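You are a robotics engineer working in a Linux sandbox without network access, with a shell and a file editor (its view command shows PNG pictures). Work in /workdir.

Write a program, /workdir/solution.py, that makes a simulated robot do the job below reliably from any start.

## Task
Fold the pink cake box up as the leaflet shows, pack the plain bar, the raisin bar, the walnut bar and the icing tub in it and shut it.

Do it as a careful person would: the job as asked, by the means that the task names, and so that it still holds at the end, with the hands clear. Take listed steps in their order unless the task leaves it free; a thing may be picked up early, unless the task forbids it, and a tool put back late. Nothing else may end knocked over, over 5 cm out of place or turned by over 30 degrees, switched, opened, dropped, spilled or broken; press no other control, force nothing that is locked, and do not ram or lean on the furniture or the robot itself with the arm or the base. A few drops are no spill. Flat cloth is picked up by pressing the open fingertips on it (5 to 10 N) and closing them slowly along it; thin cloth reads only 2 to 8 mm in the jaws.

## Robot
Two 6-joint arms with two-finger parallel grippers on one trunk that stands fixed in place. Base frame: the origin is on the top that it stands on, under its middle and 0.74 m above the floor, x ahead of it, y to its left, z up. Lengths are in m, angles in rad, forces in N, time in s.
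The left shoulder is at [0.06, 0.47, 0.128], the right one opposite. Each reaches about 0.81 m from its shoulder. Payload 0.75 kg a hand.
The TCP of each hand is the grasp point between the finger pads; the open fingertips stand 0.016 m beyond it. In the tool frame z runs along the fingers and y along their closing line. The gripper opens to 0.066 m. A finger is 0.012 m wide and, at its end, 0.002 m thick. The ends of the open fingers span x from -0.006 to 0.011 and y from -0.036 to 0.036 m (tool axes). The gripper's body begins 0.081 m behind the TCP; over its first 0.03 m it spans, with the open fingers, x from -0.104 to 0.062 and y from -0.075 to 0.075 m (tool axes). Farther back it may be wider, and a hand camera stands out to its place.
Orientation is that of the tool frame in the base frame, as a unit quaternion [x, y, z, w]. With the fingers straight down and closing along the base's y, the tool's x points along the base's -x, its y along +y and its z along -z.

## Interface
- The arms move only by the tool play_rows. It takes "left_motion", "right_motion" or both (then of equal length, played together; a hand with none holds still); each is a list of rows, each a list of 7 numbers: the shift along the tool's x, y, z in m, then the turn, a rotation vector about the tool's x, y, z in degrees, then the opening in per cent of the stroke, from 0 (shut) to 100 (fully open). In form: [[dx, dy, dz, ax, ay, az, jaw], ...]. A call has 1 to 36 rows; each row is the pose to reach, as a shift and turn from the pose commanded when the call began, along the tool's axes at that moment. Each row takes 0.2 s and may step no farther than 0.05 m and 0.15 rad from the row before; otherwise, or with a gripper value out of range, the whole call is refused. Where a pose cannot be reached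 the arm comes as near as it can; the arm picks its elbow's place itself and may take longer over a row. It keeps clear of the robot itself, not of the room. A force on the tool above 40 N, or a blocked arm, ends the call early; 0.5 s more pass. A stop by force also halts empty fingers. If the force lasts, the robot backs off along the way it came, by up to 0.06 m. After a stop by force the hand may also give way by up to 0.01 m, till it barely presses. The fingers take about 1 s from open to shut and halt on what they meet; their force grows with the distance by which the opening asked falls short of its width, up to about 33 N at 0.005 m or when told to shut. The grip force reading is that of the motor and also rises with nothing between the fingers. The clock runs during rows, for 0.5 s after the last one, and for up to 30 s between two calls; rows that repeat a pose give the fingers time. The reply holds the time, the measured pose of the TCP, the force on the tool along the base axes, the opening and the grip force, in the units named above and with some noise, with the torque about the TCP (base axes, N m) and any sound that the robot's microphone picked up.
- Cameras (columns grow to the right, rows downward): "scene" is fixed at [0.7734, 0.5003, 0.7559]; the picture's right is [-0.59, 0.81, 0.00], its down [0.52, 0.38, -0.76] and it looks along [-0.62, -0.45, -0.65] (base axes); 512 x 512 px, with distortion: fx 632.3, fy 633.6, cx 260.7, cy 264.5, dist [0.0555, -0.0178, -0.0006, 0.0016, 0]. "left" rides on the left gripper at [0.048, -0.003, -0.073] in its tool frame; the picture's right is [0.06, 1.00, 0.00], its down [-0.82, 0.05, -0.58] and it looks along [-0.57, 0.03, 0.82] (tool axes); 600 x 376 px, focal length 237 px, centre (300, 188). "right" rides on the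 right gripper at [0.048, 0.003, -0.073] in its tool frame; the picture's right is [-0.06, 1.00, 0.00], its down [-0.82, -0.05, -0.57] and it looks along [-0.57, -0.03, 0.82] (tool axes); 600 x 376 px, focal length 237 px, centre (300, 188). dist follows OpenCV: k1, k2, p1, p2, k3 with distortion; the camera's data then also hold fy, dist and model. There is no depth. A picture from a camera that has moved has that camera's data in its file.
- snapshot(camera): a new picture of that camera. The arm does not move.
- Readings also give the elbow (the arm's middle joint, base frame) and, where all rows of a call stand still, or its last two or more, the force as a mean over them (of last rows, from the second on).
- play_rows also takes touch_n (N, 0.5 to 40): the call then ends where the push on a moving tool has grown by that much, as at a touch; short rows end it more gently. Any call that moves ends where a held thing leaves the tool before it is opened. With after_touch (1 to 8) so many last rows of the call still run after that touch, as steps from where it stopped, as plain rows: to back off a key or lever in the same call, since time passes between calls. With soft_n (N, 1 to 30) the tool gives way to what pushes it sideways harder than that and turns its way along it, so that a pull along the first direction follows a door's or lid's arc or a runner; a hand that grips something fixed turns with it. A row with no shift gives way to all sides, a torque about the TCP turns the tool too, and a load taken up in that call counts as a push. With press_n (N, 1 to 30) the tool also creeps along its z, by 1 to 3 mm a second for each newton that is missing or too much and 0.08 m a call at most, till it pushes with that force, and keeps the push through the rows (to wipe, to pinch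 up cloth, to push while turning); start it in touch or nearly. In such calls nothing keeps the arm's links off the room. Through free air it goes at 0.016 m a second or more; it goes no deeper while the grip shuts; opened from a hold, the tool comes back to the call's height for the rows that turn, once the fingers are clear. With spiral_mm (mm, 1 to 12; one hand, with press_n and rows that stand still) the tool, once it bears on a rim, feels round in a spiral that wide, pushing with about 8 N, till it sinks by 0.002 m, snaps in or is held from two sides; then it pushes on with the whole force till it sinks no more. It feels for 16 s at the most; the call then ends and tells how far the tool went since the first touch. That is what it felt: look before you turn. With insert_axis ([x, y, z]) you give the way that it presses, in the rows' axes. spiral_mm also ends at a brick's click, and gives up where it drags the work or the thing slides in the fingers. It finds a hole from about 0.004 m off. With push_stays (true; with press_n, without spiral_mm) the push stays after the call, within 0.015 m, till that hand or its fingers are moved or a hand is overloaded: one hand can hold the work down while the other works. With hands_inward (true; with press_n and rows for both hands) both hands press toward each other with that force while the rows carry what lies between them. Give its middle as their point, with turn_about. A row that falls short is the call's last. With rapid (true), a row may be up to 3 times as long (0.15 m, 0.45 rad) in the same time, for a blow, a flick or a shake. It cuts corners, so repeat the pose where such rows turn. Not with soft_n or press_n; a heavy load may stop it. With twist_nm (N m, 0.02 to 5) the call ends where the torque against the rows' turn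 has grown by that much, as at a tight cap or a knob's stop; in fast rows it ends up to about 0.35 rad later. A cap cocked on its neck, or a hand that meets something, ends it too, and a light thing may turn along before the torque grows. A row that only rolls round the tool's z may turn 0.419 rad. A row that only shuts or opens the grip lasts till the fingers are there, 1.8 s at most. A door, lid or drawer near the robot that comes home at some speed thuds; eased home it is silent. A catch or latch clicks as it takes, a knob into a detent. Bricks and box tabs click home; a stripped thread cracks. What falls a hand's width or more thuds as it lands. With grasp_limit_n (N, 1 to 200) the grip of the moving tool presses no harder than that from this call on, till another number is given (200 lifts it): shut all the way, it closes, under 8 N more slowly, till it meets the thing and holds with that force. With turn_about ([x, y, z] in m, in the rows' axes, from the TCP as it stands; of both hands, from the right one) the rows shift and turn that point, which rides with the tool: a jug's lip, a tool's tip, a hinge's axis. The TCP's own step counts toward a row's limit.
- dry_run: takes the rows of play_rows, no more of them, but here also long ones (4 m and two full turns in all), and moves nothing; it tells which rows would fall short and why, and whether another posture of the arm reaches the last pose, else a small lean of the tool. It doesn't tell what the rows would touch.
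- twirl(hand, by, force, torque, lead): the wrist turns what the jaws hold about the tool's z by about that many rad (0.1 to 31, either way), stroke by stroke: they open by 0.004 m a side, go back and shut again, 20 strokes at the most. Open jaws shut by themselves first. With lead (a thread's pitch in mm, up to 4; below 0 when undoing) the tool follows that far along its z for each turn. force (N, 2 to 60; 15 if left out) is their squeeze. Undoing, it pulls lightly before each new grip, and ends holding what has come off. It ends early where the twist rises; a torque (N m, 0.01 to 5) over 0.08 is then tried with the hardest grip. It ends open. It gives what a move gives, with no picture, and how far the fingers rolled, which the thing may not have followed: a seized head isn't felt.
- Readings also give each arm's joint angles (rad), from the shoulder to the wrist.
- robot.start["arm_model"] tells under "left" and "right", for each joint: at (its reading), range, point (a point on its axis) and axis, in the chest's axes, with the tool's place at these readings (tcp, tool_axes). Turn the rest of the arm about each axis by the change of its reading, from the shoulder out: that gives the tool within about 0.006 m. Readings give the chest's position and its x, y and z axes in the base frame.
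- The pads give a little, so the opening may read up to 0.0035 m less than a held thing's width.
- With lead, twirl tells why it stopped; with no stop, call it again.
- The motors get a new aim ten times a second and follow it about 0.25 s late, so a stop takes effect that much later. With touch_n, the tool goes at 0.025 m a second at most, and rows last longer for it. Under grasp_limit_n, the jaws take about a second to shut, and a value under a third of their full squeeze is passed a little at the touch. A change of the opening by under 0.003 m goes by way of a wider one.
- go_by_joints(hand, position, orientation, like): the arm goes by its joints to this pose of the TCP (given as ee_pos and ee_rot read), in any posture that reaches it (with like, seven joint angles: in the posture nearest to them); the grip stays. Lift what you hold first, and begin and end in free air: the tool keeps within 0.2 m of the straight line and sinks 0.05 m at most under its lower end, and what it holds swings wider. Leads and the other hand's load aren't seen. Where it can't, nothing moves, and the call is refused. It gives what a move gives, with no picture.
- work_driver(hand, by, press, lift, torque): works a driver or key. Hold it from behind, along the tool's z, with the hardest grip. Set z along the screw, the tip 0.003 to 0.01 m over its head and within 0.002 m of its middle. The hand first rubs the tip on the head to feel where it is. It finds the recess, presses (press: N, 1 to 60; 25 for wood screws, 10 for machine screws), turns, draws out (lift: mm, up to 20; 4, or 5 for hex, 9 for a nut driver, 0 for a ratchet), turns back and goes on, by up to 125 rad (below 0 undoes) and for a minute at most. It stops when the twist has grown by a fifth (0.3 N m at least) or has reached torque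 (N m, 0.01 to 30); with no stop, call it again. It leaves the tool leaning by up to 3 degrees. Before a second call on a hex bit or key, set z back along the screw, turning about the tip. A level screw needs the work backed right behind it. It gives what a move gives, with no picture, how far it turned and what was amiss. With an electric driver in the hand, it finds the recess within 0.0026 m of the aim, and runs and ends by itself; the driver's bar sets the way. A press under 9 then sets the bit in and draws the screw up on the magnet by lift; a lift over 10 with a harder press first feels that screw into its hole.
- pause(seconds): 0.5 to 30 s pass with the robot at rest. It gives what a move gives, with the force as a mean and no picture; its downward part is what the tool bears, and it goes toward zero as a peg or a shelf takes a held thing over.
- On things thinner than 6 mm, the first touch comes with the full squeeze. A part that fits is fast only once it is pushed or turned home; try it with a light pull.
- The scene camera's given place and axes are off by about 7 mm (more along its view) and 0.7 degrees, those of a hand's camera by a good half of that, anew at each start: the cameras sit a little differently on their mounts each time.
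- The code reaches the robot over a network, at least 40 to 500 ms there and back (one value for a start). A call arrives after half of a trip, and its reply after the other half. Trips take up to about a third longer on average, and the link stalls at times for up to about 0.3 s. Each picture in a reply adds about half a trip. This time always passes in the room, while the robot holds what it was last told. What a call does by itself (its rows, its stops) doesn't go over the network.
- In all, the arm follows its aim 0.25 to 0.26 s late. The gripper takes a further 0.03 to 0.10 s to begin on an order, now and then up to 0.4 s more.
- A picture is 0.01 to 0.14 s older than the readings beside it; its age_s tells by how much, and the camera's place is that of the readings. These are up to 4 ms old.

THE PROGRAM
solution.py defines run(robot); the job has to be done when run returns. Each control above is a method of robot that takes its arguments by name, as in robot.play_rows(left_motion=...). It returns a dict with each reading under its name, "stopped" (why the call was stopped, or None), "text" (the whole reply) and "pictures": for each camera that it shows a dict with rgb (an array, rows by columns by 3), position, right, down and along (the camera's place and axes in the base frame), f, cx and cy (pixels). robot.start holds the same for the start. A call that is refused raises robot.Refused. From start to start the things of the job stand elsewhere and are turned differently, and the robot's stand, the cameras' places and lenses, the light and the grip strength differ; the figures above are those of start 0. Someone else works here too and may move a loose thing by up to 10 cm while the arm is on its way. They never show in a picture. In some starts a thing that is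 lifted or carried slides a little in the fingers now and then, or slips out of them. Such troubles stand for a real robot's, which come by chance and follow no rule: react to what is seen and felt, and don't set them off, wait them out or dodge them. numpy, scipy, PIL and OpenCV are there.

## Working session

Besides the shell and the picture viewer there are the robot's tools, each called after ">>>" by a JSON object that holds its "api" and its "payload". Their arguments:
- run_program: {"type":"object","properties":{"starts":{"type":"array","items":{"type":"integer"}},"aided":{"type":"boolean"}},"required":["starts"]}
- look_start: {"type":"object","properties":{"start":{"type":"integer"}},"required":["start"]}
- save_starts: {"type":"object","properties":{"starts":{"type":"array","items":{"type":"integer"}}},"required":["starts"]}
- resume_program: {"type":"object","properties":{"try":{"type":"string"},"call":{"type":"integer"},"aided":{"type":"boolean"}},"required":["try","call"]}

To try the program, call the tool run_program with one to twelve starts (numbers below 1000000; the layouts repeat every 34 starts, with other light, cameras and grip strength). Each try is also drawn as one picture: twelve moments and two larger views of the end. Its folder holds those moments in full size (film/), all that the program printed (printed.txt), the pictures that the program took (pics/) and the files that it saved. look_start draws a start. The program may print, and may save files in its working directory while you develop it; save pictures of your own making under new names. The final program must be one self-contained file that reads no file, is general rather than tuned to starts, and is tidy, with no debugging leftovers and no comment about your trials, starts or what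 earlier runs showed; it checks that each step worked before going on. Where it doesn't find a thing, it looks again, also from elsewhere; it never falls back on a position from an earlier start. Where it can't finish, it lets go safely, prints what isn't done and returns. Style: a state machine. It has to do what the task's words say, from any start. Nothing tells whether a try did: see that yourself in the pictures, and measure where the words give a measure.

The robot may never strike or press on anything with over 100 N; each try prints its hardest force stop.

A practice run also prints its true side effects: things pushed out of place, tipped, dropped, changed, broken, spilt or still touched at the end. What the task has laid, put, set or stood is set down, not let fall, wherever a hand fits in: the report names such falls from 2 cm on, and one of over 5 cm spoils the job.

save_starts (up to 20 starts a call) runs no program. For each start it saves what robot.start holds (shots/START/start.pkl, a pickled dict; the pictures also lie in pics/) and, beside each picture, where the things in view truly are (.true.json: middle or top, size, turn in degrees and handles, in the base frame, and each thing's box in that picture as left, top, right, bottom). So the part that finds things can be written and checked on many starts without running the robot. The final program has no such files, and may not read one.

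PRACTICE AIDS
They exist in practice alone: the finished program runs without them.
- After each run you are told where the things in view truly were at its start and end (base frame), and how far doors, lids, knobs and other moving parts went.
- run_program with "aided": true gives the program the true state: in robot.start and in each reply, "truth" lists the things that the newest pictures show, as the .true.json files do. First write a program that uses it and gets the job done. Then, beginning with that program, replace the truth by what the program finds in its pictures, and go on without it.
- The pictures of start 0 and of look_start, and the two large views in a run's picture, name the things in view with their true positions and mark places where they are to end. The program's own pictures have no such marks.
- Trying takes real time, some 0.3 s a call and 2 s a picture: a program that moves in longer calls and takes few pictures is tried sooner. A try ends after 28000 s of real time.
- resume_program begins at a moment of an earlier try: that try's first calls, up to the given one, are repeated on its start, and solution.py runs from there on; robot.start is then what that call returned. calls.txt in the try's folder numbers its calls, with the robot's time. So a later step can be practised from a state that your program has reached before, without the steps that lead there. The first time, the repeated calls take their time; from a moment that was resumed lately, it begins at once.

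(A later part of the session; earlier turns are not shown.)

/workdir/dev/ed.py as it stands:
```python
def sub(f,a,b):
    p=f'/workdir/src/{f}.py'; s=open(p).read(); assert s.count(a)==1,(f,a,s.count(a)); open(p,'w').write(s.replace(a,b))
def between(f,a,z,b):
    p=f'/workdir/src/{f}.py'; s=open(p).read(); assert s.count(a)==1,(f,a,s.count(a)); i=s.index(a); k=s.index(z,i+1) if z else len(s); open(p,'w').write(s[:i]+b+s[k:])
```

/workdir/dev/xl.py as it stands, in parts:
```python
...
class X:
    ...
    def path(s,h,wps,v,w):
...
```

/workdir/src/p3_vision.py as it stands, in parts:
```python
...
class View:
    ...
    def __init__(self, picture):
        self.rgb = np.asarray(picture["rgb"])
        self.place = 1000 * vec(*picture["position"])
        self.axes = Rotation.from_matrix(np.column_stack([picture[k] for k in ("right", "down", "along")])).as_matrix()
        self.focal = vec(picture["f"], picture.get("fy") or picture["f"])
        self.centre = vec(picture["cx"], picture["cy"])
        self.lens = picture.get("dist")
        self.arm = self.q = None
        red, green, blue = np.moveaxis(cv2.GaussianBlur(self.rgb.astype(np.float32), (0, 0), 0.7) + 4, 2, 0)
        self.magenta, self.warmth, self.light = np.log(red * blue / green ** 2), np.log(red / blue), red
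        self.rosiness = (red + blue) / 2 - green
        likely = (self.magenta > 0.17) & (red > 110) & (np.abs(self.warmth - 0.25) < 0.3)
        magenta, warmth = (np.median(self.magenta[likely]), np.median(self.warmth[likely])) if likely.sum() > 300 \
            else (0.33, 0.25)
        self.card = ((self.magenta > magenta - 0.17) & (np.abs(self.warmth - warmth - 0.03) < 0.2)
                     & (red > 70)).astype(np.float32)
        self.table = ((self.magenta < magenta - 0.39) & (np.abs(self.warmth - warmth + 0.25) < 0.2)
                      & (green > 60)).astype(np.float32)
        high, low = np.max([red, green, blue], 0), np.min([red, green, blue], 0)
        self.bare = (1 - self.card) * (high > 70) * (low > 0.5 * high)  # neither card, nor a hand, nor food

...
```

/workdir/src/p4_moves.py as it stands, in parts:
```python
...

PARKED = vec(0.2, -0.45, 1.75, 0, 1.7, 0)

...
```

```bash
cd /workdir; cat src/p6_steps.py
```

```text
# ---------------------------------------------------------------- the steps

SLOTS = {"plain bar": (-20, -41), "raisin bar": (-20, 41), "walnut bar": (16, -36), "icing tub": (22, 42)}
SIDE_ROLL = ((10, 0), (25, 0), (40, 10), (48, 17), (55, 25), (62, 35), (68, 45), (72, 55), (76, 65), (78, 75), (80, 85),
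             (83, 97), (85, 105))  # outer wall, and top and inner wall together


class Steps(Looks):
    """Each step is one attempt; it leaves in self.box what it expects to have come of it."""

    def drag(self, goal):
        """Slide the blank to a place with a fingertip on each side wall."""
        start, arms = self.box.place, list(self.arms.values())
        way = goal - start

        def free(side, x, y):
            ends = [Box(*end).at(x, y * side, 0) for end in (start, goal)]
            return all(end[0] < self.edge - 15 and np.hypot(*end[:2]) > 140
                       and np.hypot(end[0] - 60, end[1] - 470 * side) > 240 for end in ends)

        flat = self.box.angles["back"] < 20
        options = [(x, y) for y in range(142, 20, -12) for x in ((-6, 45, -45) if flat else (10, -6))]
        spots = {side: next((xy for xy in options if free(side, *xy)), (-6, 20)) for side in SIDES}

        def spot(side, place):
            return Box(*place).at(spots[side][0], spots[side][1] * side, 8)

        def attitude(side, place):
            return Box(*place).axes @ (facing(side, 0, 68) if flat else facing(side, 30, 62))

        for side in SIDES:
            self.enter(side, (spot(side, start), attitude(side, start), 0), (0, 25, 100))
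        self.rig.press({arm: arm.still(8) for arm in arms}, 10)
        lead = {arm: arm.pose(arm.aim)[0] - spot(arm.side, start) for arm in arms}
        shares = np.linspace(0, 1, int(np.hypot(*way[:2]) / 5 + abs(way[2]) / 2) + 3)[1:]
        places = [start + way * vec(min(k / 0.7, 1), min(k / 0.7, 1), max(k - 0.2, 0) / 0.8) for k in shares]
        self.rig.press({arm: arm.line([(spot(arm.side, place) + lead[arm], attitude(arm.side, place))
                                       for place in places], 50) for arm in arms}, 10)
        for _ in range(3):
            misses = {arm: (spot(arm.side, goal) - arm.pose()[0]) * (1, 1, 0) for arm in arms}
            if max(map(np.linalg.norm, misses.values())) < 3:
                break
            self.rig.press({arm: arm.line([(arm.pose(arm.aim)[0] + misses[arm],), (None,)], 4) for arm in arms}, 10)
        self.box = Box(*goal, self.box.angles)
        for side in SIDES:
            self.release(side)

    def slide_tray(self, side, goal):
        """Slide the tray to a place by a finished side wall."""
        def grip(jaw):
            return self.station(side, (0, 93.5, 38), (0, 86, 90), jaw)

        self.enter(side, grip(44), (0, 0, 70))
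        self.follow(side, [grip(0)] * 3)
        self.box = Box(*goal, self.box.angles)
        self.follow(side, [grip(0)], 8, 3)
        self.follow(side, [grip(30)] * 2)
        self.leave(side, (0, 0, 30), (0, 20, 110))

    def back_wall(self, more):
        """Tip the blank over the table's edge, slip a finger under the lid, raise it, grip it and overbend the wall."""
        def spatula(wall, lid, jaw):
            point = (ramp(wall, (10, 55), (-126, -145)), ramp(wall, (10, 55), (76, 71)), -jaw / 60)
            attitude = (ramp(wall, (15, 70), (8, -33)), ramp(wall, (15, 60), (30, 0)), ramp(wall, (5, 55), (-50, -90)))
            return self.station(RIGHT, point, attitude, jaw, "lid", {"back": wall, "lid": lid}, (0, 0, -1))

        def under(x, y):
            return self.station(RIGHT, (x, y, 10.5), (8, 30, -58), STROKE, finger=(0, 0, -1))

        def fold(wall):
            force = vec(sin(wall), 0, cos(wall)) * ramp(wall, (80, 110, 150), (3.5, 5.5, 8))
            return self.pushing(RIGHT, spatula(wall, min(82 - wall, 0), 0), force)

        wall, lid = self.box.angles["back"], self.box.angles["lid"]
        if wall < 20:
            self.enter(LEFT, self.station(LEFT, (102, -72, 10), (10, 54, 0)), (0, 20, 70))
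            self.follow(LEFT, [self.station(LEFT, (99, -72, -13), (10, 54, 0))], 2.5)
            self.note("seesaw")
            self.enter(RIGHT, under(-129, 135), (0, 0, 120), -1)
            self.follow(RIGHT, [under(-126, 80)], 10)
            self.leave(LEFT, (0, 0, 18), (0, 0, 60))
            self.hold(LEFT, 24, 5, (30, 52, 0), 26)
            self.glance()
            self.track(RIGHT, [under(-126, 78)] * 2, limit=6)
            self.note("held")
            self.follow(RIGHT, [spatula(angle, 0, 60) for angle in range(20, 71, 10)])
        else:
            self.hold(LEFT, 24, 5, (30, 52, 0), 26)
            tip, hand, _ = spatula(wall, lid, 0)
            self.enter(RIGHT, (tip, hand, 50), (-18, 90, 20), -1)
            self.follow(RIGHT, [spatula(wall, lid, 0)] * 3)
        self.follow(RIGHT, [spatula(75, 0, 4 * (wall < 20))] + [spatula(75, 0, 0)] * 4)
        self.note("gripped")
        if self.arms[RIGHT].width < 0.5:
            raise Setback("the lid is not between the fingers")
        with self.straining():
            self.follow(RIGHT, [fold(angle) for angle in np.linspace(80, 148, 8)])
            self.bear(RIGHT, spatula(159, -77, 0)[0], -UP)
            self.rig.pause(16 + 6 * more)
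        self.note("overbent", {"back": 157, "lid": -75})
        self.follow(RIGHT, [spatula(angle, 81 - angle, 0) for angle in (145, 130, 115, 100)]
                    + [self.station(RIGHT, (-145, 71, 0), (-33, 0, -90), 44, "lid", {"back": 94, "lid": -26})])
        self.box = self.box.bent({"back": 84, "lid": -40})
        self.leave(RIGHT, (-8, 35, 8), (-18, 80, 18), (0, 80, 130))
        self.release(LEFT)

    def front_wall(self, deepest):
        """Come up under the front wall where it hangs over the edge, and push it over."""
        def push(angle):
            radius = ramp(angle, (10, 90), (52, 44))
            gap = ramp(angle, (90, 140), (5, 1.5))
            point = (61 + radius * cos(angle) + gap * sin(angle), 15, 1 + radius * sin(angle) - gap * cos(angle))
            return self.station(RIGHT, point, (45, ramp(angle, (90, 160), (40, 55)), 0))

        self.hold(LEFT, -18, 55, (15, 54, 0))
        self.enter(RIGHT, self.station(RIGHT, (135, 15, -18), (45, 40, 0)))
        self.follow(RIGHT, [self.station(RIGHT, (114, 15, -14), (45, 40, 0))] + [push(a) for a in range(15, 76, 15)])
        with self.straining():
            self.track(RIGHT, [push(angle) for angle in (90, 105, 120, 133, 143)], limit=16)
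            self.bear(RIGHT, push(deepest)[0], (-sin(deepest), 0, cos(deepest)))
            self.rig.pause(15)
        self.note("overbent", {"front": 152})
        self.follow(RIGHT, [push(a) for a in range(140, 79, -15)])
        self.box = self.box.bent({"front": 89, ("front ear", LEFT): -18, ("front ear", RIGHT): -18})
        self.leave(RIGHT, (15, 10, 10), (30, 30, 80))
        self.release(LEFT)

    def ears(self, side, walls, deepest):
        """Sweep each ear round with one finger while the other keeps its wall upright."""
        def meet(angle, gap=0.0):
            heading, overlap = 30 * (end < 0), ramp(angle, (-40, 0), (19, 11))
            x = 62.5 + gap - 56.5 * sin(angle) + overlap * (0.52 + heading / 50) + 35 * cos(self.box.angles[wall])
            return self.station(side, (end * x, 93.5 + 56.5 * cos(angle) - overlap, 22), (heading, 33, 0))

        def sweep(angle, outside=None):
            heading, radius = ramp(angle, (0, 90), (30, 14)) * (end < 0), ramp(angle, (0, 90, 150), (44, 38, 32))
            x, y = 61 - radius * sin(angle) + 3 * max(cos(angle), 0), 93.5 + radius * cos(angle) + 3 * sin(angle)
            outside = outside or ramp(angle, (15, 75, 110 + heading, 140 + heading / 2), (55, 84, 84, 64))
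            jaw = (outside - x) * cos(heading) + max(93.5 - y, 0) * sin(heading)
            return self.station(side, (end * x, y, 22), (heading, 33, 0), np.clip(jaw, 0, STROKE), finger=(-end, 0, 0))

        self.hold(-side, -8, 25, (20, 62, 0), 26)
        for wall in walls:
            end, start = 1 if wall == "front" else -1, min(self.box.angles[wall + " ear", side], 0)
            self.enter(side, meet(start, 14), (14, 34, 48))
            self.follow(side, [meet(angle) for angle in np.linspace(start, 0, 4)]
                        + [sweep(angle) for angle in range(15, 121, 15)], 10)
            lead = self.track(side, [sweep(min(angle, deepest)) for angle in (130, 140, 148, deepest, deepest)])
            self.rig.pause(2)
            self.note("swept")
            self.track(side, [sweep(138, 59), sweep(130, 56), sweep(130, 55)], lead * 0.5)
            self.note("squared")
            self.follow(side, [sweep(120, 62), sweep(105, 66), sweep(90, 72)], 12)
            self.box = self.box.bent({(wall + " ear", side): 87})
            self.leave(side, (0, 30, 5), (10, 50, 75))
        self.release(-side)

    def side_wall(self, side):
        """Come up under the inner wall's overhanging corner, roll it over the ears and pinch it to the outer wall."""
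        def roll(outer, fold):
            angles = {("outer", side): outer, ("top", side): fold / 2, ("inner", side): fold / 2}
            x, radius = ramp(outer, (15, 65), (49, 0)), ramp(fold, (0, 70, 105, 150), (45, 43, 40, 46))
            point = self.on_panel(side, ("inner", side), (x, 157.7 + radius, -3), angles)
            attitude = (ramp(outer, (15, 65), (15, 0)), ramp(outer + fold, (30, 180, 240), (40, 66, 87)), 90)
            outside = ramp(fold, (85, 97, 120, 170), (116, 104, 101, 98))
            jaw = min((outside - point[1]) / sin(attitude[1]), 60) if fold >= 85 else ramp(fold, (20, 55), (0, 60))
            return self.station(side, point, attitude, max(jaw, 0) * (outer > 50), finger=(0, -1, 0))

        def prop(outer):
            point = (0, 96 + 40 * cos(outer) + 4 * sin(outer), 40 * sin(outer) - 4 * cos(outer))
            return self.station(side, point, (0, ramp(outer, (40, 88), (26, 50)), 90), STROKE, finger=(0, 1, 0))

        def astride(jaw):
            return self.station(side, (0, 93, 13), (0, 87, 90), jaw)

        arm, angles = self.arms[side], self.box.angles
        outer, fold = angles["outer", side], angles["top", side] + angles["inner", side]
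        if outer + fold < 45 or angles["outer", -side] > 25:
            self.hold(-side, -8, 25, (10, 63, 90))
        else:
            self.hold_ear(-side, "front" if angles["front"] < angles["back"] - 2 else "back")
        if outer + fold < 45:
            self.enter(side, self.station(side, (51, 232, -20), (15, 40, 90)))
            self.follow(side, [self.station(side, (50, 205, -18), (15, 40, 90))] + [roll(*a) for a in SIDE_ROLL[:3]])
            path = SIDE_ROLL[3:]
        else:
            self.enter(side, prop(min(outer, 80) - 14), (0, 60, 35))
            self.track(side, [prop(angle) for angle in np.linspace(min(outer, 80), 88, 4)])
            self.note("propped", {("outer", side): 85})
            path = SIDE_ROLL[-2:]
        lead = self.track(side, [roll(*stage) for stage in path])
        self.note("level", {("outer", side): 85, ("top", side): 52, ("inner", side): 52})
        for _ in range(3):
            lead = self.track(side, [roll(*stage) for stage in ((86, 115), (87, 130), (88, 145), (89, 160))], lead)
            with self.straining():
                self.follow(side, [astride(14), astride(0), astride(0), astride(0)])
            self.note("pinched", {("outer", side): 90, ("top", side): 75, ("inner", side): 105})
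            if arm.width < 8.5:
                break
            self.follow(side, [roll(89, 160), roll(87, 135), roll(86, 115)])
            lead = (0, 0, 0)
        with self.straining():
            self.rig.play({arm: arm.still(2)}, False, grasp_limit_n=12)
            self.rig.pin(arm, 24)
        self.note("pulled down")
        self.rig.move(arm, (*arm.pose(), 30), (None,), grasp_limit_n=200)
        self.note("open")
        self.leave(side, (0, 0, 52), (0, 50, 110))
        self.release(-side)

    def latch(self, side):
        """Press on a rolled wall's ridge, so that its tabs click into the floor."""
        self.enter(side, self.station(side, (-8, 90, 66), (0, 88, 0), 20), (0, 10, 60))
        self.rig.pin(self.arms[side], 26)
        self.note("pressed")
        self.release(side)

    def wing(self, side, more):
        """Grip a wing and twist it in, then sweep it on with one finger and pinch it toward the lid."""
        def twist(angle, jaw, back=0.0, lid=-15):
            point = (-118 - 82 * cos(lid + 15) - back * cos(15), 118 + back * sin(15), 82 * sin(lid + 15))
            return self.station(side, point, (-75, 0, -90), jaw, ("wing", side), {"lid": -15, ("wing", side): angle})

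        def sweep(angle, lid=-15, gap=0.0, up=0.0):
            x, radius = ramp(angle, (90, 159), (-190, -198)) - up, ramp(angle, (130, 159), (36, 40))
            off = ramp(angle, (90, 159), (5, 1)) + gap
            y, z = 88 + radius * cos(angle) + off * sin(angle), radius * sin(angle) - off * cos(angle)
            lean = 76 * sin(lid + 15)
            return self.fork(side, (x, y, z + lean), (x, min(y, 76) + gap, lean - 1.5 - gap), (0.83, -0.56, 0),
                             "lid", {"lid": -15})

        now = self.box.angles["wing", side]
        self.hold(-side, 18, 15, (0, 72, 90))
        if now < 20:
            self.enter(side, twist(now, 56, 0, self.box.angles["lid"]), (-20, 15, 55))
            self.follow(side, [twist(now, 0)] * 3)
            self.note("gripped", {"lid": -15})
            self.follow(side, [twist(angle, 0) for angle in range(14, 113, 14)], 9, 7)
            self.rig.pause(2)
            self.follow(side, [twist(90, 0), twist(70, 0), twist(62, 24)], 9, 7)
            self.note("let go", {("wing", side): 60})
            self.rig.move(self.arms[side], twist(62, 24, 42), sweep(50, -30, 22, 40), sweep(50, -30, 16))
        else:
            self.enter(side, sweep(50, -30, 16), (-20, 25, 55))
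        self.follow(side, [sweep(50, -30, 6), sweep(55, -20)])
        self.track(side, [sweep(angle) for angle in (62, 76, 90, 105, 120, 135, 147, 156 + more)])
        self.note("pinched", {("wing", side): 156})
        self.rig.pause(6)
        self.follow(side, [sweep(135, -28), sweep(110, -38), sweep(85, -40, 12)], 12)
        self.box = self.box.bent({("wing", side): 91, "lid": -31})
        self.leave(side, (-5, 30, 15), (-10, 70, 70))
        self.release(-side)

    def pick(self, name):
        """Go down to a thing, looking at it anew on the way, and grip it; gives the hand's lean."""
        arm, width = self.arms[LEFT], 46 if name == "icing tub" else 40

        def grip(height):
            place, heading = self.things[name]
            lean = ramp(np.hypot(place[0] - 60, place[1] - 470), (120, 150), (12, 0))
            return place + height * UP, tool(heading, 90 + lean), lean

        self.seek(name)
        self.rig.swing(arm, arm.posture(*grip(75)[:2]), STROKE)
        self.spot(name)
        self.rig.reach(arm, (*grip(30)[:2], width + 20))
        self.spot(name)
        tip, hand, lean = grip(4)
        self.rig.move(arm, (tip, hand), step=6)
        self.rig.settle(arm, tip, hand)
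        self.rig.move(arm, (None, None, 0), grasp_limit_n=20)
        self.note("gripped")
        if abs(arm.width - width + 1) > 5:
            raise Setback(f"the {name} is not between the fingers")
        return lean

    def pack(self, name):
        """Carry a thing into the box; those of the back row are then nudged up to the back wall."""
        arm, (x, y), tub = self.arms[LEFT], SLOTS[name], name == "icing tub"
        lean, width = self.pick(name), arm.width

        def at(x, z, tilt, jaw=0.0):
            return self.box.at(x, y, z), self.box.axes @ ry(np.radians(tilt)) @ tool(0 if tub else -90, 90 + lean), jaw

        tilt = 8 if x < 0 else 0 if tub else -4
        self.rig.move(arm, (arm.pose()[0] + 28 * UP,), step=10)
        self.rig.move(arm, (self.box.at(15, 165, 44), at(0, 0, 0)[1]))
        self.rig.look(arm)
        self.rig.move(arm, (self.box.at(15, 155, 74),), (self.box.at(15, 60, 74),), at(x, 70, tilt), at(x, 36, tilt))
        self.rig.reach(arm, at(x, 14, tilt), step=8)
        self.rig.look(arm)
        self.note("low")
        self.rig.move(arm, at(x, 6 + abs(tilt) / 3, tilt), step=4)
        self.rig.move(arm, (None, None, width + 8), (None,), grasp_limit_n=200)
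        self.note("open")
        if x < 0:
            self.follow(LEFT, [at(x + 2, 20, 22, width + 8), at(-39, 22, 26, width + 4)], 5)
            self.rig.move(arm, at(-28, 36, 22, width), at(0, 90, 4, width), step=12)
        else:
            self.rig.move(arm, at(x, 35, tilt, width + 8), at(x, 90, 0, width + 8), step=12)
        self.rig.move(arm, (self.box.at(20, 150, 105), at(0, 0, 0)[1]), step=30)

    def back_up(self):
        """Stand the left fingertips against the back wall."""
        def behind(gap):
            return self.station(LEFT, (-66 - gap, 38, 26), (-52, 48, -165))

        self.enter(LEFT, behind(20), (-10, 110, 60))
        self.rig.reach(self.arms[LEFT], behind(0), step=5)

    def back_off(self):
        self.leave(LEFT, (-18, 10, 8), (-30, 120, 70))

    def crease(self):
        """Grip the tuck by its corner and roll it and the lid forward, which creases both."""
        def grip(lid, tuck, jaw=0.0):
            return self.station(RIGHT, (-272, 67, 0), (-15, 0, -90), jaw, "tuck", {"lid": lid, "tuck": tuck})

        start = vec(self.box.angles["lid"], self.box.angles["tuck"])
        upright = np.maximum(start, (14, 12))
        self.enter(RIGHT, grip(*start, 62), (0, 50, 15), -1)
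        self.follow(RIGHT, [grip(*start)] * 3)
        self.note("gripped")
        self.follow(RIGHT, [grip(*angles) for angles in np.linspace(start, upright, 5)], 12, 6)
        self.note("half", {"lid": 14, "tuck": 12})
        self.back_up()
        self.follow(RIGHT, [grip(*angles) for angles in np.linspace(upright, (52, 84), 7)], 9, 6)
        self.note("rolled", {"lid": 52, "tuck": 84})
        self.rig.pause(3)
        self.follow(RIGHT, [grip(42, 70), grip(33, 56), grip(27, 46), grip(27, 46, 40)], 12, 6)
        self.box = self.box.bent({"lid": 22, "tuck": 46})
        self.leave(RIGHT, (0, 35, 0), (0, 70, 60))
        self.back_off()

    def shut(self):
        """Straddle the tuck's crease, bend the tuck in behind the front wall and press the lid home."""
        def straddle(lid, tuck, push=0.0, off_lid=0.0, off_tuck=0.0, radius=39):
            self.box.place[:2] = self.box.at(self.box.own(self.arms[LEFT].pose()[0])[0] + 69, 0, 0)[:2]
            angles = {"lid": lid, "tuck": tuck}
            on_lid = self.on_panel(RIGHT, "lid", (-220, -32, -2 - off_lid), angles)
            on_tuck = self.on_panel(RIGHT, "tuck", (-238 - radius, -32, -2 - off_tuck), angles)
            way = np.cross((0, 1, 0), unit(on_tuck - on_lid)) - vec(0, 0.6, 0)
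            return *self.fork(RIGHT, on_tuck, on_lid, way), -push * sin(lid), 0, -push * cos(lid)

        def go(lead, *stages):
            return self.track(RIGHT, (straddle(*stage) for stage in stages), lead)

        self.back_up()
        lid, tuck = self.box.angles["lid"], self.box.angles["tuck"]
        low = np.clip(lid, 50, 57)
        self.enter(RIGHT, straddle(lid, tuck, 0, 10, 10)[:3], (-10, 30, 50))
        lead = go((0, 0, 0), *((angle, tuck, 0, 0, 4) for angle in (lid, (lid + low) / 2, low, low)))
        self.note("lowered", {"lid": 50})
        lead = go(lead, (low, tuck + 8, 1.5, 1), (low, 72, 2.7, 3), (low + 1, 88, 3.6, 3), (low + 2, 101, 4.3, 2))
        lead = go(lead, (58, 110, 4.7, 1), (62, 111, 4.7), (66, 111, 4.7))
        self.note("entering", {"lid": 66, "tuck": 111})
        lead = go(lead, (70, 109, 4.7, 0, 0, 35), (74, 106, 4, 0, 0, 28), (77, 101, 2, 0, 0, 20))
        self.note("in", {"lid": 77, "tuck": 100})
        lead = go(lead * 0.5, (80, 97, 0, 0, 10, 15), (85, 93, 0, 0, 13, 18), (89, 90, 0, 0, 12, 18), (92, 88, 0, 0, 12, 18))
        self.box = self.box.bent({"lid": 91, "tuck": 89})
        self.note("down")
        go(lead, (92, 88, 0, 0, 5, 18), (92, 88, 0, 0, 0, 18))
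        self.note("squared")
        self.rig.pause(5)
        self.leave(RIGHT, (12, 0, 16), (15, 30, 100))
        self.back_off()
```

```bash
cd /workdir; cat dev/lib.py dev/data.py dev/t_obs.py dev/ov.py dev/ed.py dev/show.py solution.py; ls runs | tail -30
```

```text
"""development: loads src/p*.py into one namespace"""
import glob,pickle,json,sys,os,time
for _f in sorted(glob.glob('/workdir/src/p[0-9]*.py')): exec(compile(open(_f).read(),_f,'exec'))
np.set_printoptions(precision=1,suppress=True,linewidth=170)
def overlay(view,box,name=None,col=(255,255,0)):
    im=cv2.resize(np.ascontiguousarray(view.rgb[...,::-1]),None,fx=2,fy=2,interpolation=cv2.INTER_CUBIC)
    for P in box.outlines().values():
        for a,b in zip(P,np.roll(P,-1,0)):
            Q=a+(b-a)*np.linspace(0,1,12)[:,None]; Q=Q[(Q-view.place)@view.axes[:,2]>15]
            if len(Q)>1: cv2.polylines(im,[np.round((view.project(Q)*2+.5)*8).astype(np.int32)],False,col,1,cv2.LINE_AA,3)
    if name: cv2.imwrite(name,im)
    return im
TN={'front wall':'front','back wall':'back','lid':'lid','tuck flap':'tuck'}
for _n,_s in(('left',-1),('right',1)):
    for _a,_b in(('front ear','front ear'),('back ear','back ear'),('lid wing','wing'),('outer wall','outer'),('wall top','top'),('inner wall','inner')): TN[f'{_n} {_a}']=(_b,_s)
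def sn(k): return k if isinstance(k,str) else {'front ear':'fe','back ear':'be','outer':'out','inner':'in'}.get(k[0],k[0])+'+-'[k[1]<0]
class Spy:
    """counts calls, keeps truth, saves the job's state for resuming"""
    def __init__(s,robot,resume=None):
        s.r=robot; s.start=robot.start; s.Refused=robot.Refused; s.n=0; s.T={}; s.states={}; s.log=[]; s.resume=resume; s.job=None; s.keep(robot.start)
    only=None
    def keep(s,r):
        for t in r.get('truth') or []: s.T[t['name'].replace('pink cake box ','')]=dict(t,n=s.n)
    def __getattr__(s,name):
        def call(**kw):
            s.n+=1; r=getattr(s.r,name)(**kw); s.keep(r)
            if r.get('stopped'): print(f'  STOP[{s.n}]',r['stopped'][:110])
            for k in r:
                if 'out of reach' in k: print(f'  SHORT[{s.n}]',k[:5],str(r[k])[:120])
                if 'sound' in k or 'heard' in k: print(f'  SOUND[{s.n}]',k,r[k])
            if name=='snapshot':
                c=kw['camera']; cv2.imwrite(f'{s.n:03d}_{c}.png',r['pictures'][c]['rgb'][...,::-1])
            s.log.append((s.n,name,{k:v for k,v in r.items() if k not in('pictures','truth','text')},{c:{k:v for k,v in p.items() if k!='rgb'} for c,p in r.get('pictures',{}).items()},s.truebox() if s.T else None,{a.side:a.errors.copy() for a in s.job.arms.values()} if s.job else None,{k:dict(t) for k,t in s.T.items()} if name=='snapshot' else None,(s.job.box.place.copy(),dict(s.job.box.angles),s.job.state,s.job.edge) if s.job and s.job.box and name=='snapshot' else None))
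            return r
        return call
    def attach(s,job):
        s.job=job
        if s.resume:
            st=pickle.load(open(f'/workdir/runs/{s.resume[0]}/state{s.resume[1]}.pkl','rb')); s.n=s.resume[1]
            s.T={**st['T'],**{k:dict(v,n=s.n) for k,v in s.T.items()}}
            for side,d in st['arms'].items(): job.arms[side].__dict__.update(d)
            for k,v in st['job'].items(): setattr(job,k,v)
            job.box=Box(*st['box'][0],st['box'][1]); job.rig.scene_pose=st['scene']
        return job
    def mark(s,tag='',quiet=False):
        j=s.job
        pickle.dump(dict(T=s.T,arms={k:dict(a.__dict__) for k,a in j.arms.items()},box=(j.box.place,j.box.angles),scene=j.rig.scene_pose,
            job={k:v for k,v in j.__dict__.items() if k not in('rig','arms','box','sightings','pics','marks','states','talk') and not callable(v)}),open(f'state{s.n}.pkl','wb'))
        pickle.dump(s.log,open('log.pkl','wb')); quiet or print(f'MARK {s.n} {tag}')
    def truebox(s):
        b=s.T['pink cake box']; return vec(b['centre'][0]*1000,b['centre'][1]*1000,wrap(b['yaw']-90,180)),{TN[k]:t['now'] for k,t in s.T.items() if k in TN},b['tilt'],b['centre'][2]*1000
    def tr(s,tag='',every=False):
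        p,A,tilt,z=s.truebox()
        print(f'[{s.n}] {tag} box{p}'+(f' tilt{tilt} z{z:.0f}' if tilt or z>1.5 else ''),' '.join(f"{sn(TN[k])}={t['now']:.0f}" for k,t in s.T.items() if k in TN and (t['n']==s.n or every and t['n']>=s.n-5) and abs(t['now'])>1.5 and (not s.only or sn(TN[k]).rstrip('+-') in s.only)))
    def st(s,arm,tag=''):
        b=s.job.box; p=b.axes.T@(arm.pose()[0]-b.at(0,0,0)); print(f'[{s.n}] {tag} {arm.name[0]} tip{p} F{b.axes.T@arm.force} w{arm.width:.0f}')
    def sync(s):
        p,A,_,_=s.truebox(); s.job.box=Box(*p,A); return s.job.box
class DevJob(Job):
    """aided: truth replaces what is seen"""
    def note(s,tag,*more):
        d=s.rig.robot
        if more and more[0] is None:
            print('==',tag,s.attempts[tag],f"t={s.rig.reply['clock']:.0f}",end=' '); d.tr('',True)
            if 'pack' in tag: items(d)
            d.mark('',True)
            if s.rig.reply['clock']>s.budget or d.truebox()[3]<-30: raise Failed('dev budget or box fell')
            return
        more=[m for m in more if not isinstance(m,dict)]
        if more: print(tag,*more); return
        if s.pics: s.rig.look()
        if s.pics or s.talk: d.tr('  '+tag)
        for a in s.arms.values():
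            if s.talk and a.pose()[0][2]<170 and np.abs(a.q-s.seen.get(a.side,0)).max()>.006: d.st(a,'   ')
            s.seen[a.side]=a.q
        if s.marks: d.mark('',True)
    pics=marks=talk=False; budget=1650; seen={}
    def survey(s):
        Job.survey(s); gauge(s.rig.robot,s); s.observe(); s.rig.robot.mark('surveyed')
    def observe(s):
        s.watch(); s.rig.robot.sync(); s.truth_things()
    def truth_things(s):
        d=s.rig.robot; s.things={n:item(d,n) for n in SLOTS if n in d.T}
    def glance(s): s.rig.look(); s.box.place=s.rig.robot.truebox()[0]
    def seek(s,name): Job.seek(s,name); s.truth_things()
    def spot(s,name): Job.spot(s,name); s.truth_things()
def gauge(d,j):
    off=j.box.place-d.truebox()[0]; print('gauge',off)
    for a in j.arms.values(): a.errors[6:8]-=off[:2]
    j.edge-=off[0]; d.sync()
def begin(robot,resume=None):
    d=Spy(robot,resume); j=d.attach(DevJob(d)); return d,j,j.rig,j.arms[LEFT],j.arms[RIGHT]
def item(d,name):
    t=d.T[name]; return vec(t['centre'][0]*1000,t['centre'][1]*1000,t['foot_top_z'][0]*1000),(-90 if 'tub' in name else wrap(t['yaw']+90,180)-90)
def items(d):
    b=Box(*d.truebox()[0])
    print('items',' | '.join(f"{n[:3]}{b.axes.T@(1000*vec(*d.T[n]['centre'])-b.at(0,0,0))} y{wrap(d.T[n]['yaw']-90-b.place[2],180):.0f} t{d.T[n]['tilt']}" for n in SLOTS if n in d.T and d.T[n]['n']>=d.n-5))
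def whole(robot,resume=None,cls=None,**opts):
    """runs the machine; prints go to out.txt, only a digest to the reply"""
    import traceback,contextlib
    with open('out.txt','w',buffering=1) as f, contextlib.redirect_stdout(f):
        d=Spy(robot,resume); j=d.attach((cls or DevJob)(d)); j.__dict__.update(opts); t0=time.time()
        try:
            if resume: j.observe()
            j.run(); end='DONE'
        except Exception as e: end='FAILED '+repr(e); traceback.print_exc(file=f)
        d.mark('end')
    print(end,j.state,{k:v for k,v in j.attempts.items() if v>1},f'real {time.time()-t0:.0f}s')
"""offline views from logged runs"""
from lib import *
import re
class Run:
    def __init__(s,name):
        s.name=name; s.dir=f'/workdir/runs/{name}'; s.L={e[0]:e for e in pickle.load(open(s.dir+'/log.pkl','rb'))}; s.scene=None
        s.steps=[(m[1],int(m[3])) for m in (re.match(r'== (.*) (\d) t=\d+ \[(\d+)\]',l) for l in open(s.dir+'/out.txt')) if m]
        s.snaps=[n for n,e in s.L.items() if e[1]=='snapshot']
        s.first=next(n for n in s.snaps if n>20 and 'scene' in s.L[n][3])
    def view(s,n):
        e=s.L[n]; (c,p),=e[3].items(); v=View(dict(p,rgb=cv2.imread(f'{s.dir}/{n:03d}_{c}.png')[...,::-1])); v.name=c; v.n=n
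        if c=='scene':
            if s.scene: v.place,v.axes=s.scene
            return v
        side=LEFT if c=='left' else RIGHT; r=next(s.L[k][2] for k in range(n,0,-1) if c+'_joint angles' in s.L[k][2])
        arm=Arm(side,r); arm.errors=e[5][side]; place,axes=camera_mount(side); hand=v.axes@axes.T
        v.arm,v.q=arm,inverse(side,v.place-hand@place,hand,arm.q); v.place,v.axes=arm.camera(v.q); return v
    def truth(s,n): return Box(*s.L[n][4][0],s.L[n][4][1])
    def fresh(s,n): return {TN[k] for k,t in s.L[n][6].items() if k in TN and t['n']>=n-5}
    def watch(s,n): return [s.view(k) for k in [k for k in s.snaps if k<=n][-3:]]
    def calibrate(s):
        v=s.view(s.first); fit_box([v],s.truth(s.first),(14,10,7,5,4,3,3),camera_sd=(7,0.012)); s.scene=v.place,v.axes
from data import *
from multiprocessing import Pool
cv2.setNumThreads(1)
def expect(task,b,edge):
    s=LEFT if 'left' in task else RIGHT
    if 'line the box' in task: return Box(*((LIFTING_PLACE if 'back' in task else WORKING_PLACE)+(edge,0,0)),b.angles)
    if 'slide' in task: return Box(*PACKING_PLACE,b.angles)
    if 'back wall' in task: return b.bent({'back':84,'lid':-40,('back ear',1):-28,('back ear',-1):-24})
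    if 'front wall' in task: return b.bent({'front':90,('front ear',1):-20,('front ear',-1):-20})
    if 'ears' in task: return b.bent({('front ear',s):87,('back ear',s):87})
    if 'roll' in task: return b.bent(rolled_angles(s))
    if 'wing' in task: return b.bent({('wing',s):91,'lid':-31})
    if 'crease' in task: return b.bent({'lid':17,'tuck':46})
    if 'shut' in task: return b.bent({'lid':92,'tuck':88})
    return b
def one(name):
    R=Run(name); R.calibrate(); b=R.truth(R.first); out=[]; seen=Counter()
    for task,n in R.steps:
        seen[task]+=1
        if seen[task]>3: continue
        T=R.truth(n); t0=time.process_time(); V=R.watch(n); e=read_box(V,b,expect(task,b,R.L[n][7][3])); dt=time.process_time()-t0
        out.append((name,task,n,e.place-T.place,{k:(e.angles[k],T.angles[k]) for k in R.fresh(n)},dt,e.place,e.angles)); b=e
    return out
def report(res,lim=6,pl=3.5):
    E={}
    for name,task,n,dp,A,dt,_,_ in res:
        bad={sn(k):f'{a:.0f}/{t:.0f}' for k,(a,t) in A.items() if abs(a-t)>(lim if sn(k)[:2] not in('to','in') else 22)}
        if bad or np.abs(dp*(1,1,2.5)).max()>pl: print(name[-7:],n,task[-18:],dp,bad)
        for k,(a,t) in A.items(): E.setdefault(sn(k).rstrip('+-')+('^' if t>60 else ''),[]).append(a-t)
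    P=np.array([r[3] for r in res]); print('place mean',P.mean(0),'sd',P.std(0),'time',np.mean([r[5] for r in res]))
    print(' '.join(f'{k}:{np.median(v):.1f}±{1.48*np.median(np.abs(v-np.median(v))):.1f}' for k,v in sorted(E.items())))
if __name__=='__main__':
    names=[os.path.basename(p) for a in sys.argv[1:] for p in sorted(glob.glob('/workdir/runs/'+a))]
    res=sum(Pool(2).map(one,names,1),[]); pickle.dump(res,open('/tmp/obs.pkl','wb')); report(res)
from data import *
# ov.py RUN n [est]  overlays of truth (yellow) and estimate (green), cropped
rows=[]; res={(r[0],r[2]):r for r in pickle.load(open('/tmp/obs.pkl','rb'))} if os.path.exists('/tmp/obs.pkl') else {}
def dots(im,v,box,col,k,lo):
    for n,(a,t) in box.frames().items():
        P=RIMS[n][0][::2]@a.T+t; P=P[(P-v.place)@v.axes[:,2]>15]
        for u in (v.project(P)-lo+.5)*k-.5: cv2.circle(im,tuple(np.round(u*8).astype(int)),9,col,-1,cv2.LINE_AA,3)
for arg in sys.argv[1:]:
    name,n,*mode=arg.split(':'); n=int(n); R=Run(name); R.calibrate(); T=R.truth(n); row=[]
    for v in R.watch(n):
        U=np.vstack([v.polygon(P) for P in T.outlines().values()]); lo=np.clip(U.min(0)-8,0,None).astype(int); hi=np.minimum(U.max(0)+8,v.card.shape[::-1]).astype(int)
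        k=600/max(hi-lo); src=np.ascontiguousarray(v.rgb[...,::-1])
        if 'm' in mode: src=(np.dstack([v.bare*120,v.card*0+v.bare*120,v.card*200])+src*.3).clip(0,255).astype(np.uint8)
        im=cv2.resize(src[lo[1]:hi[1],lo[0]:hi[0]],None,fx=k,fy=k,interpolation=cv2.INTER_CUBIC)
        if 'e' in mode: r=res[name,n]; dots(im,v,Box(*r[6],r[7]),(0,255,0),k,lo)
        elif 'n' not in mode: dots(im,v,T,(255,255,0),k,lo)
        c=np.zeros((600,600,3),np.uint8); c[:min(600,im.shape[0]),:min(600,im.shape[1])]=im[:600,:600]; row.append(c)
    rows.append(np.hstack(row))
cv2.imwrite('/workdir/v/a.png',np.vstack(rows))
def sub(f,a,b):
    p=f'/workdir/src/{f}.py'; s=open(p).read(); assert s.count(a)==1,(f,a,s.count(a)); open(p,'w').write(s.replace(a,b))
def between(f,a,z,b):
    p=f'/workdir/src/{f}.py'; s=open(p).read(); assert s.count(a)==1,(f,a,s.count(a)); i=s.index(a); k=s.index(z,i+1) if z else len(s); open(p,'w').write(s[:i]+b+s[k:])
#!/usr/bin/env python3
"""show.py out cols scale files..."""
import sys,cv2,numpy as np,os
out,cols,sc=sys.argv[1],int(sys.argv[2]),float(sys.argv[3])
ims=[]
for f in sys.argv[4:]:
    crop=None
    if ':' in f: f,c=f.split(':'); crop=list(map(int,c.split(',')))
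    im=cv2.imread(f)
    if crop: im=im[crop[1]:crop[3],crop[0]:crop[2]]
    im=cv2.resize(im,None,fx=sc,fy=sc,interpolation=cv2.INTER_CUBIC if sc>1 else cv2.INTER_AREA)
    cv2.putText(im,os.path.basename(f)[:-4],(3,14),0,0.5,(0,255,255),1); ims.append(im)
rows=[]
for k in range(0,len(ims),cols):
    r=ims[k:k+cols];H=max(i.shape[0] for i in r)
    rows.append(np.hstack([np.pad(i,((0,H-i.shape[0]),(0,0),(0,0))) for i in r]))
W=max(r.shape[1] for r in rows)
cv2.imwrite('/workdir/v/'+out+'.png',np.vstack([np.pad(r,((0,0),(0,W-r.shape[1]),(0,0))) for r in rows]))
import sys,os
sys.path.insert(0,'/workdir/dev')
from lib import *
def run(robot):
    k=int(os.getcwd().split('start')[-1]) if 'start' in os.getcwd() else 0
    o=[1,4,6,9,11,13,16,19,22,25,28,33].index(k) if k in [1,4,6,9,11,13,16,19,22,25,28,33] else 0
    whole(robot,talk=True,slant=(-24,-33)[o%2],squeeze=(12,200)[o//2%2],budget=1750)
040_start12
041_start12
042_start12
043_start1
043_start29
043_start7
044_start0
044_start10
044_start14
044_start17
044_start2
044_start20
044_start23
044_start26
044_start3
044_start31
044_start5
044_start8
045_start1
045_start11
045_start13
045_start16
045_start19
045_start22
045_start25
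045_start28
045_start33
045_start4
045_start6
045_start9
```

```bash
cd /workdir; cp -r src /tmp/src_ctx10a
cat > /tmp/e1.py <<'E'
import sys; sys.path.insert(0,'/workdir/dev')
from ed import *
between('p3_vision','        self.card = ((self.magenta > magenta - 0.17)','        self.table =','''        deeper = self.magenta - magenta  # light that has bounced between pink faces is redder
        self.card = ((deeper > -0.17) & (np.abs(self.warmth - warmth - 0.65 * np.maximum(deeper, 0) - 0.03) < 0.17)
                     & (red > np.where(deeper > -0.08, 48, 70))).astype(np.float32)
''')
sub('p3_vision','(high > 70) * (low > 0.5 * high)','(high > 55) * (low > 0.5 * high)')
sub('p4_moves','PARKED = vec(0.2, -0.45, 1.75, 0, 1.7, 0)','PARKED = vec(-0.6, -0.45, 1.75, 0, 1.7, 0)')
E
python3 /tmp/e1.py; cd dev; export OMP_NUM_THREADS=1 OPENBLAS_NUM_THREADS=1; time python3 t_obs.py '045_*'
```

```text
_start1 96 fold the back wall [0.9 1.1 1. ] {'front': '15/1', 'fe-': '6/-0'}
_start1 113  for the back wall [1.8 1.2 0.5] {'front': '11/1', 'fe-': '6/-0'}
_start1 235 old the right ears [1.8 0.9 1. ] {'tuck': '-7/-0'}
_start1 253 ox up for the ears [1.7 1.8 0.9] {'tuck': '-7/-0', 'fe-': '13/4'}
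_start1 275 old the right ears [1.6 1.4 0.3] {'tuck': '-8/-0'}
_start1 299 old the right ears [1.3 1.5 0.7] {'tuck': '-10/-0'}
_start1 338 fold the left ears [1.5 2.5 0.7] {'fe-': '75/87'}
_start1 356 for the side walls [2.  0.4 0.3] {'tuck': '-6/-0', 'fe-': '78/87'}
_start1 405 oll the right wall [1.8 1.6 0.2] {'tuck': '-9/-0'}
_start1 435 roll the left wall [2.2 0.3 0.1] {'fe+': '100/89', 'top+': '85/60', 'tuck': '-9/-0', 'in+': '88/26'}
_start1 470 roll the left wall [0.7 1.1 0.8] {'tuck': '-10/-0'}
_start1 484 tray to the things [-0.1  0.3  0.1] {'tuck': '-10/-0'}
_start1 601 ack the raisin bar [-0.3  0.7  1.1] {'front': '96/90'}
_start1 627 ack the walnut bar [-1.4  0.4  1. ] {'front': '96/90'}
_start1 654 pack the icing tub [-1.1  0.9  1.1] {'front': '97/90'}
_start1 692 tray to the things [-48.1  13.4 -27.5] {'front': '83/90', 'lid': '27/13', 'wing+': '122/92', 'tuck': '72/63'}
_start1 702 tray to the things [ 0.6 -1.4  0.1] {'wing+': '103/92'}
start11 225 for the front wall [1.2 1.1 0.3] {'fe-': '35/-0'}
start11 279 old the right ears [1.6 0.9 0.4] {'be-': '28/-18'}
start11 349 fold the left ears [ 1.3 -0.4  0.6] {'wing-': '-39/-27', 'fe-': '75/87'}
start11 379 oll the right wall [2.  0.1 0.6] {'wing-': '-34/-27', 'top-': '95/59', 'in-': '95/27', 'fe-': '80/88'}
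start11 414 oll the right wall [1.8 1.4 0.9] {'wing-': '-35/-27'}
start11 690 shut the lid [0.3 0.1 0.1] {'wing-': '78/91', 'wing+': '76/93'}
start13 150 old the front wall [ 0.7 -1.3 -0.8] {'tuck': '-7/-0'}
start13 191 old the right ears [ 1.1 -0.8 -0.1] {'tuck': '-7/-0'}
start13 211 ox up for the ears [ 1.3 -0.7 -0.1] {'tuck': '-7/-0', 'fe-': '8/-4'}
start13 253 old the right ears [-0.1 -0.9 -0.6] {'tuck': '-7/-0'}
start13 316 stand the walls up [ 0.7 -0.8 -0.6] {'fe-': '78/90'}
start13 536 ack the walnut bar [ 1.3  0.  -0.5] {'front': '96/88'}
start13 562 pack the icing tub [ 2.3 -0.3  0. ] {'front': '95/88'}
start13 628 shut the lid [ 0.5 -0.8 -0.8] {'wing-': '77/92', 'wing+': '75/90', 'tuck': '103/87'}
start16 145 old the front wall [-0.2  0.4 -0.1] {'tuck': '-8/-0'}
start16 190 old the right ears [-0.3 -0.8  0.5] {'tuck': '-9/-0'}
start16 300 oll the right wall [-0.1  1.  -0. ] {'be-': '82/90'}
start16 337 roll the left wall [-1.1  0.2  0.1] {'tuck': '-8/-0'}
start16 540 crease the tuck [-0.7 -0.4  0.3] {'wing+': '103/93'}
start16 577 shut the lid [-0.9  0.9 -0.1] {'wing-': '79/94', 'wing+': '79/93'}
start19 58  for the back wall [-0.2 -0.3 -0. ] {'be+': '-48/0'}
start19 76  for the back wall [ 0.2 -1.2 -0.1] {'be+': '-49/0'}
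start19 93  for the back wall [ 0.2 -0.4  0. ] {'be+': '-48/0'}
start22 122 for the front wall [-0.1  1.4  0.1] {'tuck': '-7/-0'}
start22 150 old the front wall [-0.4  0.1  0.4] {'tuck': '-9/-0'}
start22 185 old the right ears [-1.   0.7  0.4] {'tuck': '-9/-0'}
start22 226 fold the left ears [ 0.1  1.1 -0.1] {'tuck': '-8/-0'}
start22 259 oll the right wall [0.3 0.9 0.7] {'tuck': '-10/-0'}
start22 270 for the side walls [-0.8  0.9  0.8] {'tuck': '-11/-0'}
start22 301 roll the left wall [ 0.2 -0.1  0.3] {'tuck': '-10/-0'}
start22 314 tray to the things [-1.6 -1.5  0.5] {'front': '96/88', 'tuck': '-8/-0'}
start22 504 crease the tuck [-1.8  0.2  0.7] {'wing-': '98/91', 'wing+': '105/92'}
start22 543 shut the lid [-1.3  0.3  0.4] {'wing-': '77/91', 'wing+': '75/92', 'tuck': '108/85'}
start25 135 fold the back wall [-0.9 -1.5  0.5] {'tuck': '48/-0'}
start25 156 for the front wall [-0.2 -1.7  0.1] {'tuck': '89/-0'}
start25 185 old the front wall [-0.5 -1.6  0.2] {'tuck': '97/-0'}
start25 226 old the right ears [-0.1 -2.  -0.1] {'tuck': '69/-0', 'fe-': '83/92'}
start25 269 fold the left ears [ 0.5 -2.7  0.1] {'tuck': '76/-0', 'fe-': '86/92'}
start25 290 for the side walls [ 0.1 -0.6  0.7] {'tuck': '86/-0', 'fe-': '84/92'}
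start25 321 oll the right wall [ 0.2 -1.3 -0.3] {'tuck': '73/-0'}
start25 353 oll the right wall [ 0.2 -1.3  0.1] {'out-': '83/90', 'tuck': '72/-0', 'be-': '105/90', 'fe-': '96/90'}
start25 385 roll the left wall [-0.1 -1.2 -0.1] {'tuck': '72/-0'}
start25 398 tray to the things [ 0.8 -0.8 -0.2] {'tuck': '79/-0'}
start25 602 tray to the things [-24.   -7.6  15.7] {'wing-': '123/92', 'lid': '20/9', 'wing+': '108/88'}
start25 616 tray to the things [ 0.2 -0.9 -0.2] {'front': '96/89', 'back': '77/86', 'lid': '21/7', 'tuck': '113/65', 'wing-': '99/92'}
start28 253 ox up for the ears [0.2 0.5 0.5] {'tuck': '-6/0'}
start28 360 stand the walls up [ 1.2  1.2 -0.2] {'tuck': '-9/0'}
start28 410 oll the right wall [ 0.   0.5 -0.5] {'tuck': '-7/0'}
start28 455 roll the left wall [0.6 0.8 0.3] {'fe+': '112/89', 'tuck': '-8/0'}
start28 481 roll the left wall [ 0.6  0.8 -0.2] {'fe+': '111/89', 'tuck': '-6/0'}
start28 534 tray to the things [-1.4  0.   0.4] {'tuck': '-7/-0'}
start28 679 ack the walnut bar [-0.1  0.8  0.1] {'front': '97/87', 'tuck': '-5/1'}
start28 705 pack the icing tub [ 2.3 -0.1  0.3] {'front': '94/87', 'lid': '-25/-32', 'tuck': '-5/1'}
start28 732 crease the tuck [-0.9 -0.6  0.1] {'wing+': '106/92'}
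start28 776 shut the lid [-1.3 -0.2  0.5] {'wing-': '77/93', 'wing+': '76/92'}
start33 180 old the right ears [ 2.   0.5 -0.7] {'fe-': '5/-3'}
start33 200 ox up for the ears [1.6 0.1 0.1] {'tuck': '-7/-0', 'fe-': '8/-3'}
start33 282 fold the left ears [ 1.5 -0.2 -0.1] {'fe-': '84/91'}
start33 362 atch the left wall [-1.5 -0.6 -0.5] {'front': '97/91'}
start33 580 crease the tuck [ 0.2 -0.3  0. ] {'wing-': '112/93'}
start33 594 tray to the things [-56.4   9.5 -12.4] {'front': '60/91', 'back': '94/87', 'lid': '25/12'}
start33 606 tray to the things [-12.7  -0.1  -0.6] {'front': '80/91', 'lid': '15/9', 'wing+': '100/90', 'tuck': '70/64', 'wing-': '71/93'}
_start4 139 fold the back wall [ 0.5 -0.2 -0.5] {'tuck': '6/-0', 'wing+': '-36/-1'}
_start4 158 for the front wall [ 1.1 -0.3 -0.3] {'tuck': '-10/-0'}
_start4 174 for the front wall [ 0.1 -0.5 -0.3] {'tuck': '-12/-0'}
_start4 202 old the front wall [ 0.6  0.2 -0.8] {'tuck': '-13/-0'}
_start4 243 old the right ears [ 0.6 -1.2 -0.3] {'tuck': '-8/-0'}
_start4 324 oll the right wall [ 1.6 -0.3 -0.2] {'tuck': '-9/-0'}
_start4 554 crease the tuck [-0.3 -0.7 -0.1] {'wing+': '101/91'}
_start4 592 shut the lid [-1.   0.7 -0.2] {'wing+': '76/91'}
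_start6 141 for the front wall [ 0.5 -0.8 -0.2] {'fe+': '-11/1'}
_start6 257 fold the left ears [1.1 0.1 0. ] {'tuck': '-7/-0', 'fe-': '80/88'}
_start6 278 for the side walls [-0.4 -1.3 -0.1] {'fe-': '82/88'}
_start6 314 oll the right wall [ 0.3 -0.2 -0.6] {'tuck': '-7/-0'}
_start6 346 oll the right wall [ 0.3  0.5 -0.5] {'tuck': '-6/-0', 'be-': '92/84', 'fe-': '96/88'}
_start6 375 oll the right wall [ 0.6 -0.6 -0.3] {'top-': '60/36', 'tuck': '-8/-0', 'be-': '75/84', 'fe-': '98/88'}
_start9 251 old the right ears [ 0.6  0.1 -0.4] {'tuck': '-9/-0'}
_start9 289 fold the left ears [ 1.8 -1.1  0.1] {'tuck': '-9/-0'}
_start9 316 stand the walls up [ 1.3 -1.5  0.2] {'tuck': '-10/-0', 'fe-': '81/88'}
_start9 371 oll the right wall [ 1.  -0.8  0.2] {'tuck': '-7/-0'}
_start9 407 roll the left wall [ 0.3 -1.1 -0.6] {'tuck': '-9/-0'}
_start9 418 tray to the things [ 1.5 -0.4  0.4] {'tuck': '-7/-0'}
_start9 631 crease the tuck [ 0.5 -0.6 -0.6] {'wing+': '107/91'}
_start9 666 shut the lid [-0.1  0.1 -0.2] {'wing+': '76/91'}
place mean [-0.2  0.1 -0.1] sd [5.3 1.4 2.3] time 1.54375522887069
back:0.1±0.7 back^:0.1±0.9 be:-0.2±1.1 be^:0.5±0.0 fe:-0.1±1.9 fe^:0.4±0.1 front:1.7±1.4 front^:3.1±1.2 in:-0.7±1.3 in^:-1.0±0.7 lid:0.4±1.2 lid^:1.0±2.2 out:0.7±1.2 out^:0.5±0.0 top:-0.8±1.2 top^:1.6±0.7 tuck:-2.7±4.7 tuck^:1.2±7.4 wing:-1.0±1.5 wing^:1.2±1.8
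real	3m16.079s
user	6m0.074s
sys	0m0.535s
```

```bash
cd /workdir/dev; export OMP_NUM_THREADS=1 OPENBLAS_NUM_THREADS=1; python3 ov.py 045_start25:156:e 045_start1:435:e 045_start1:692:e
```

```text
(no output)
```

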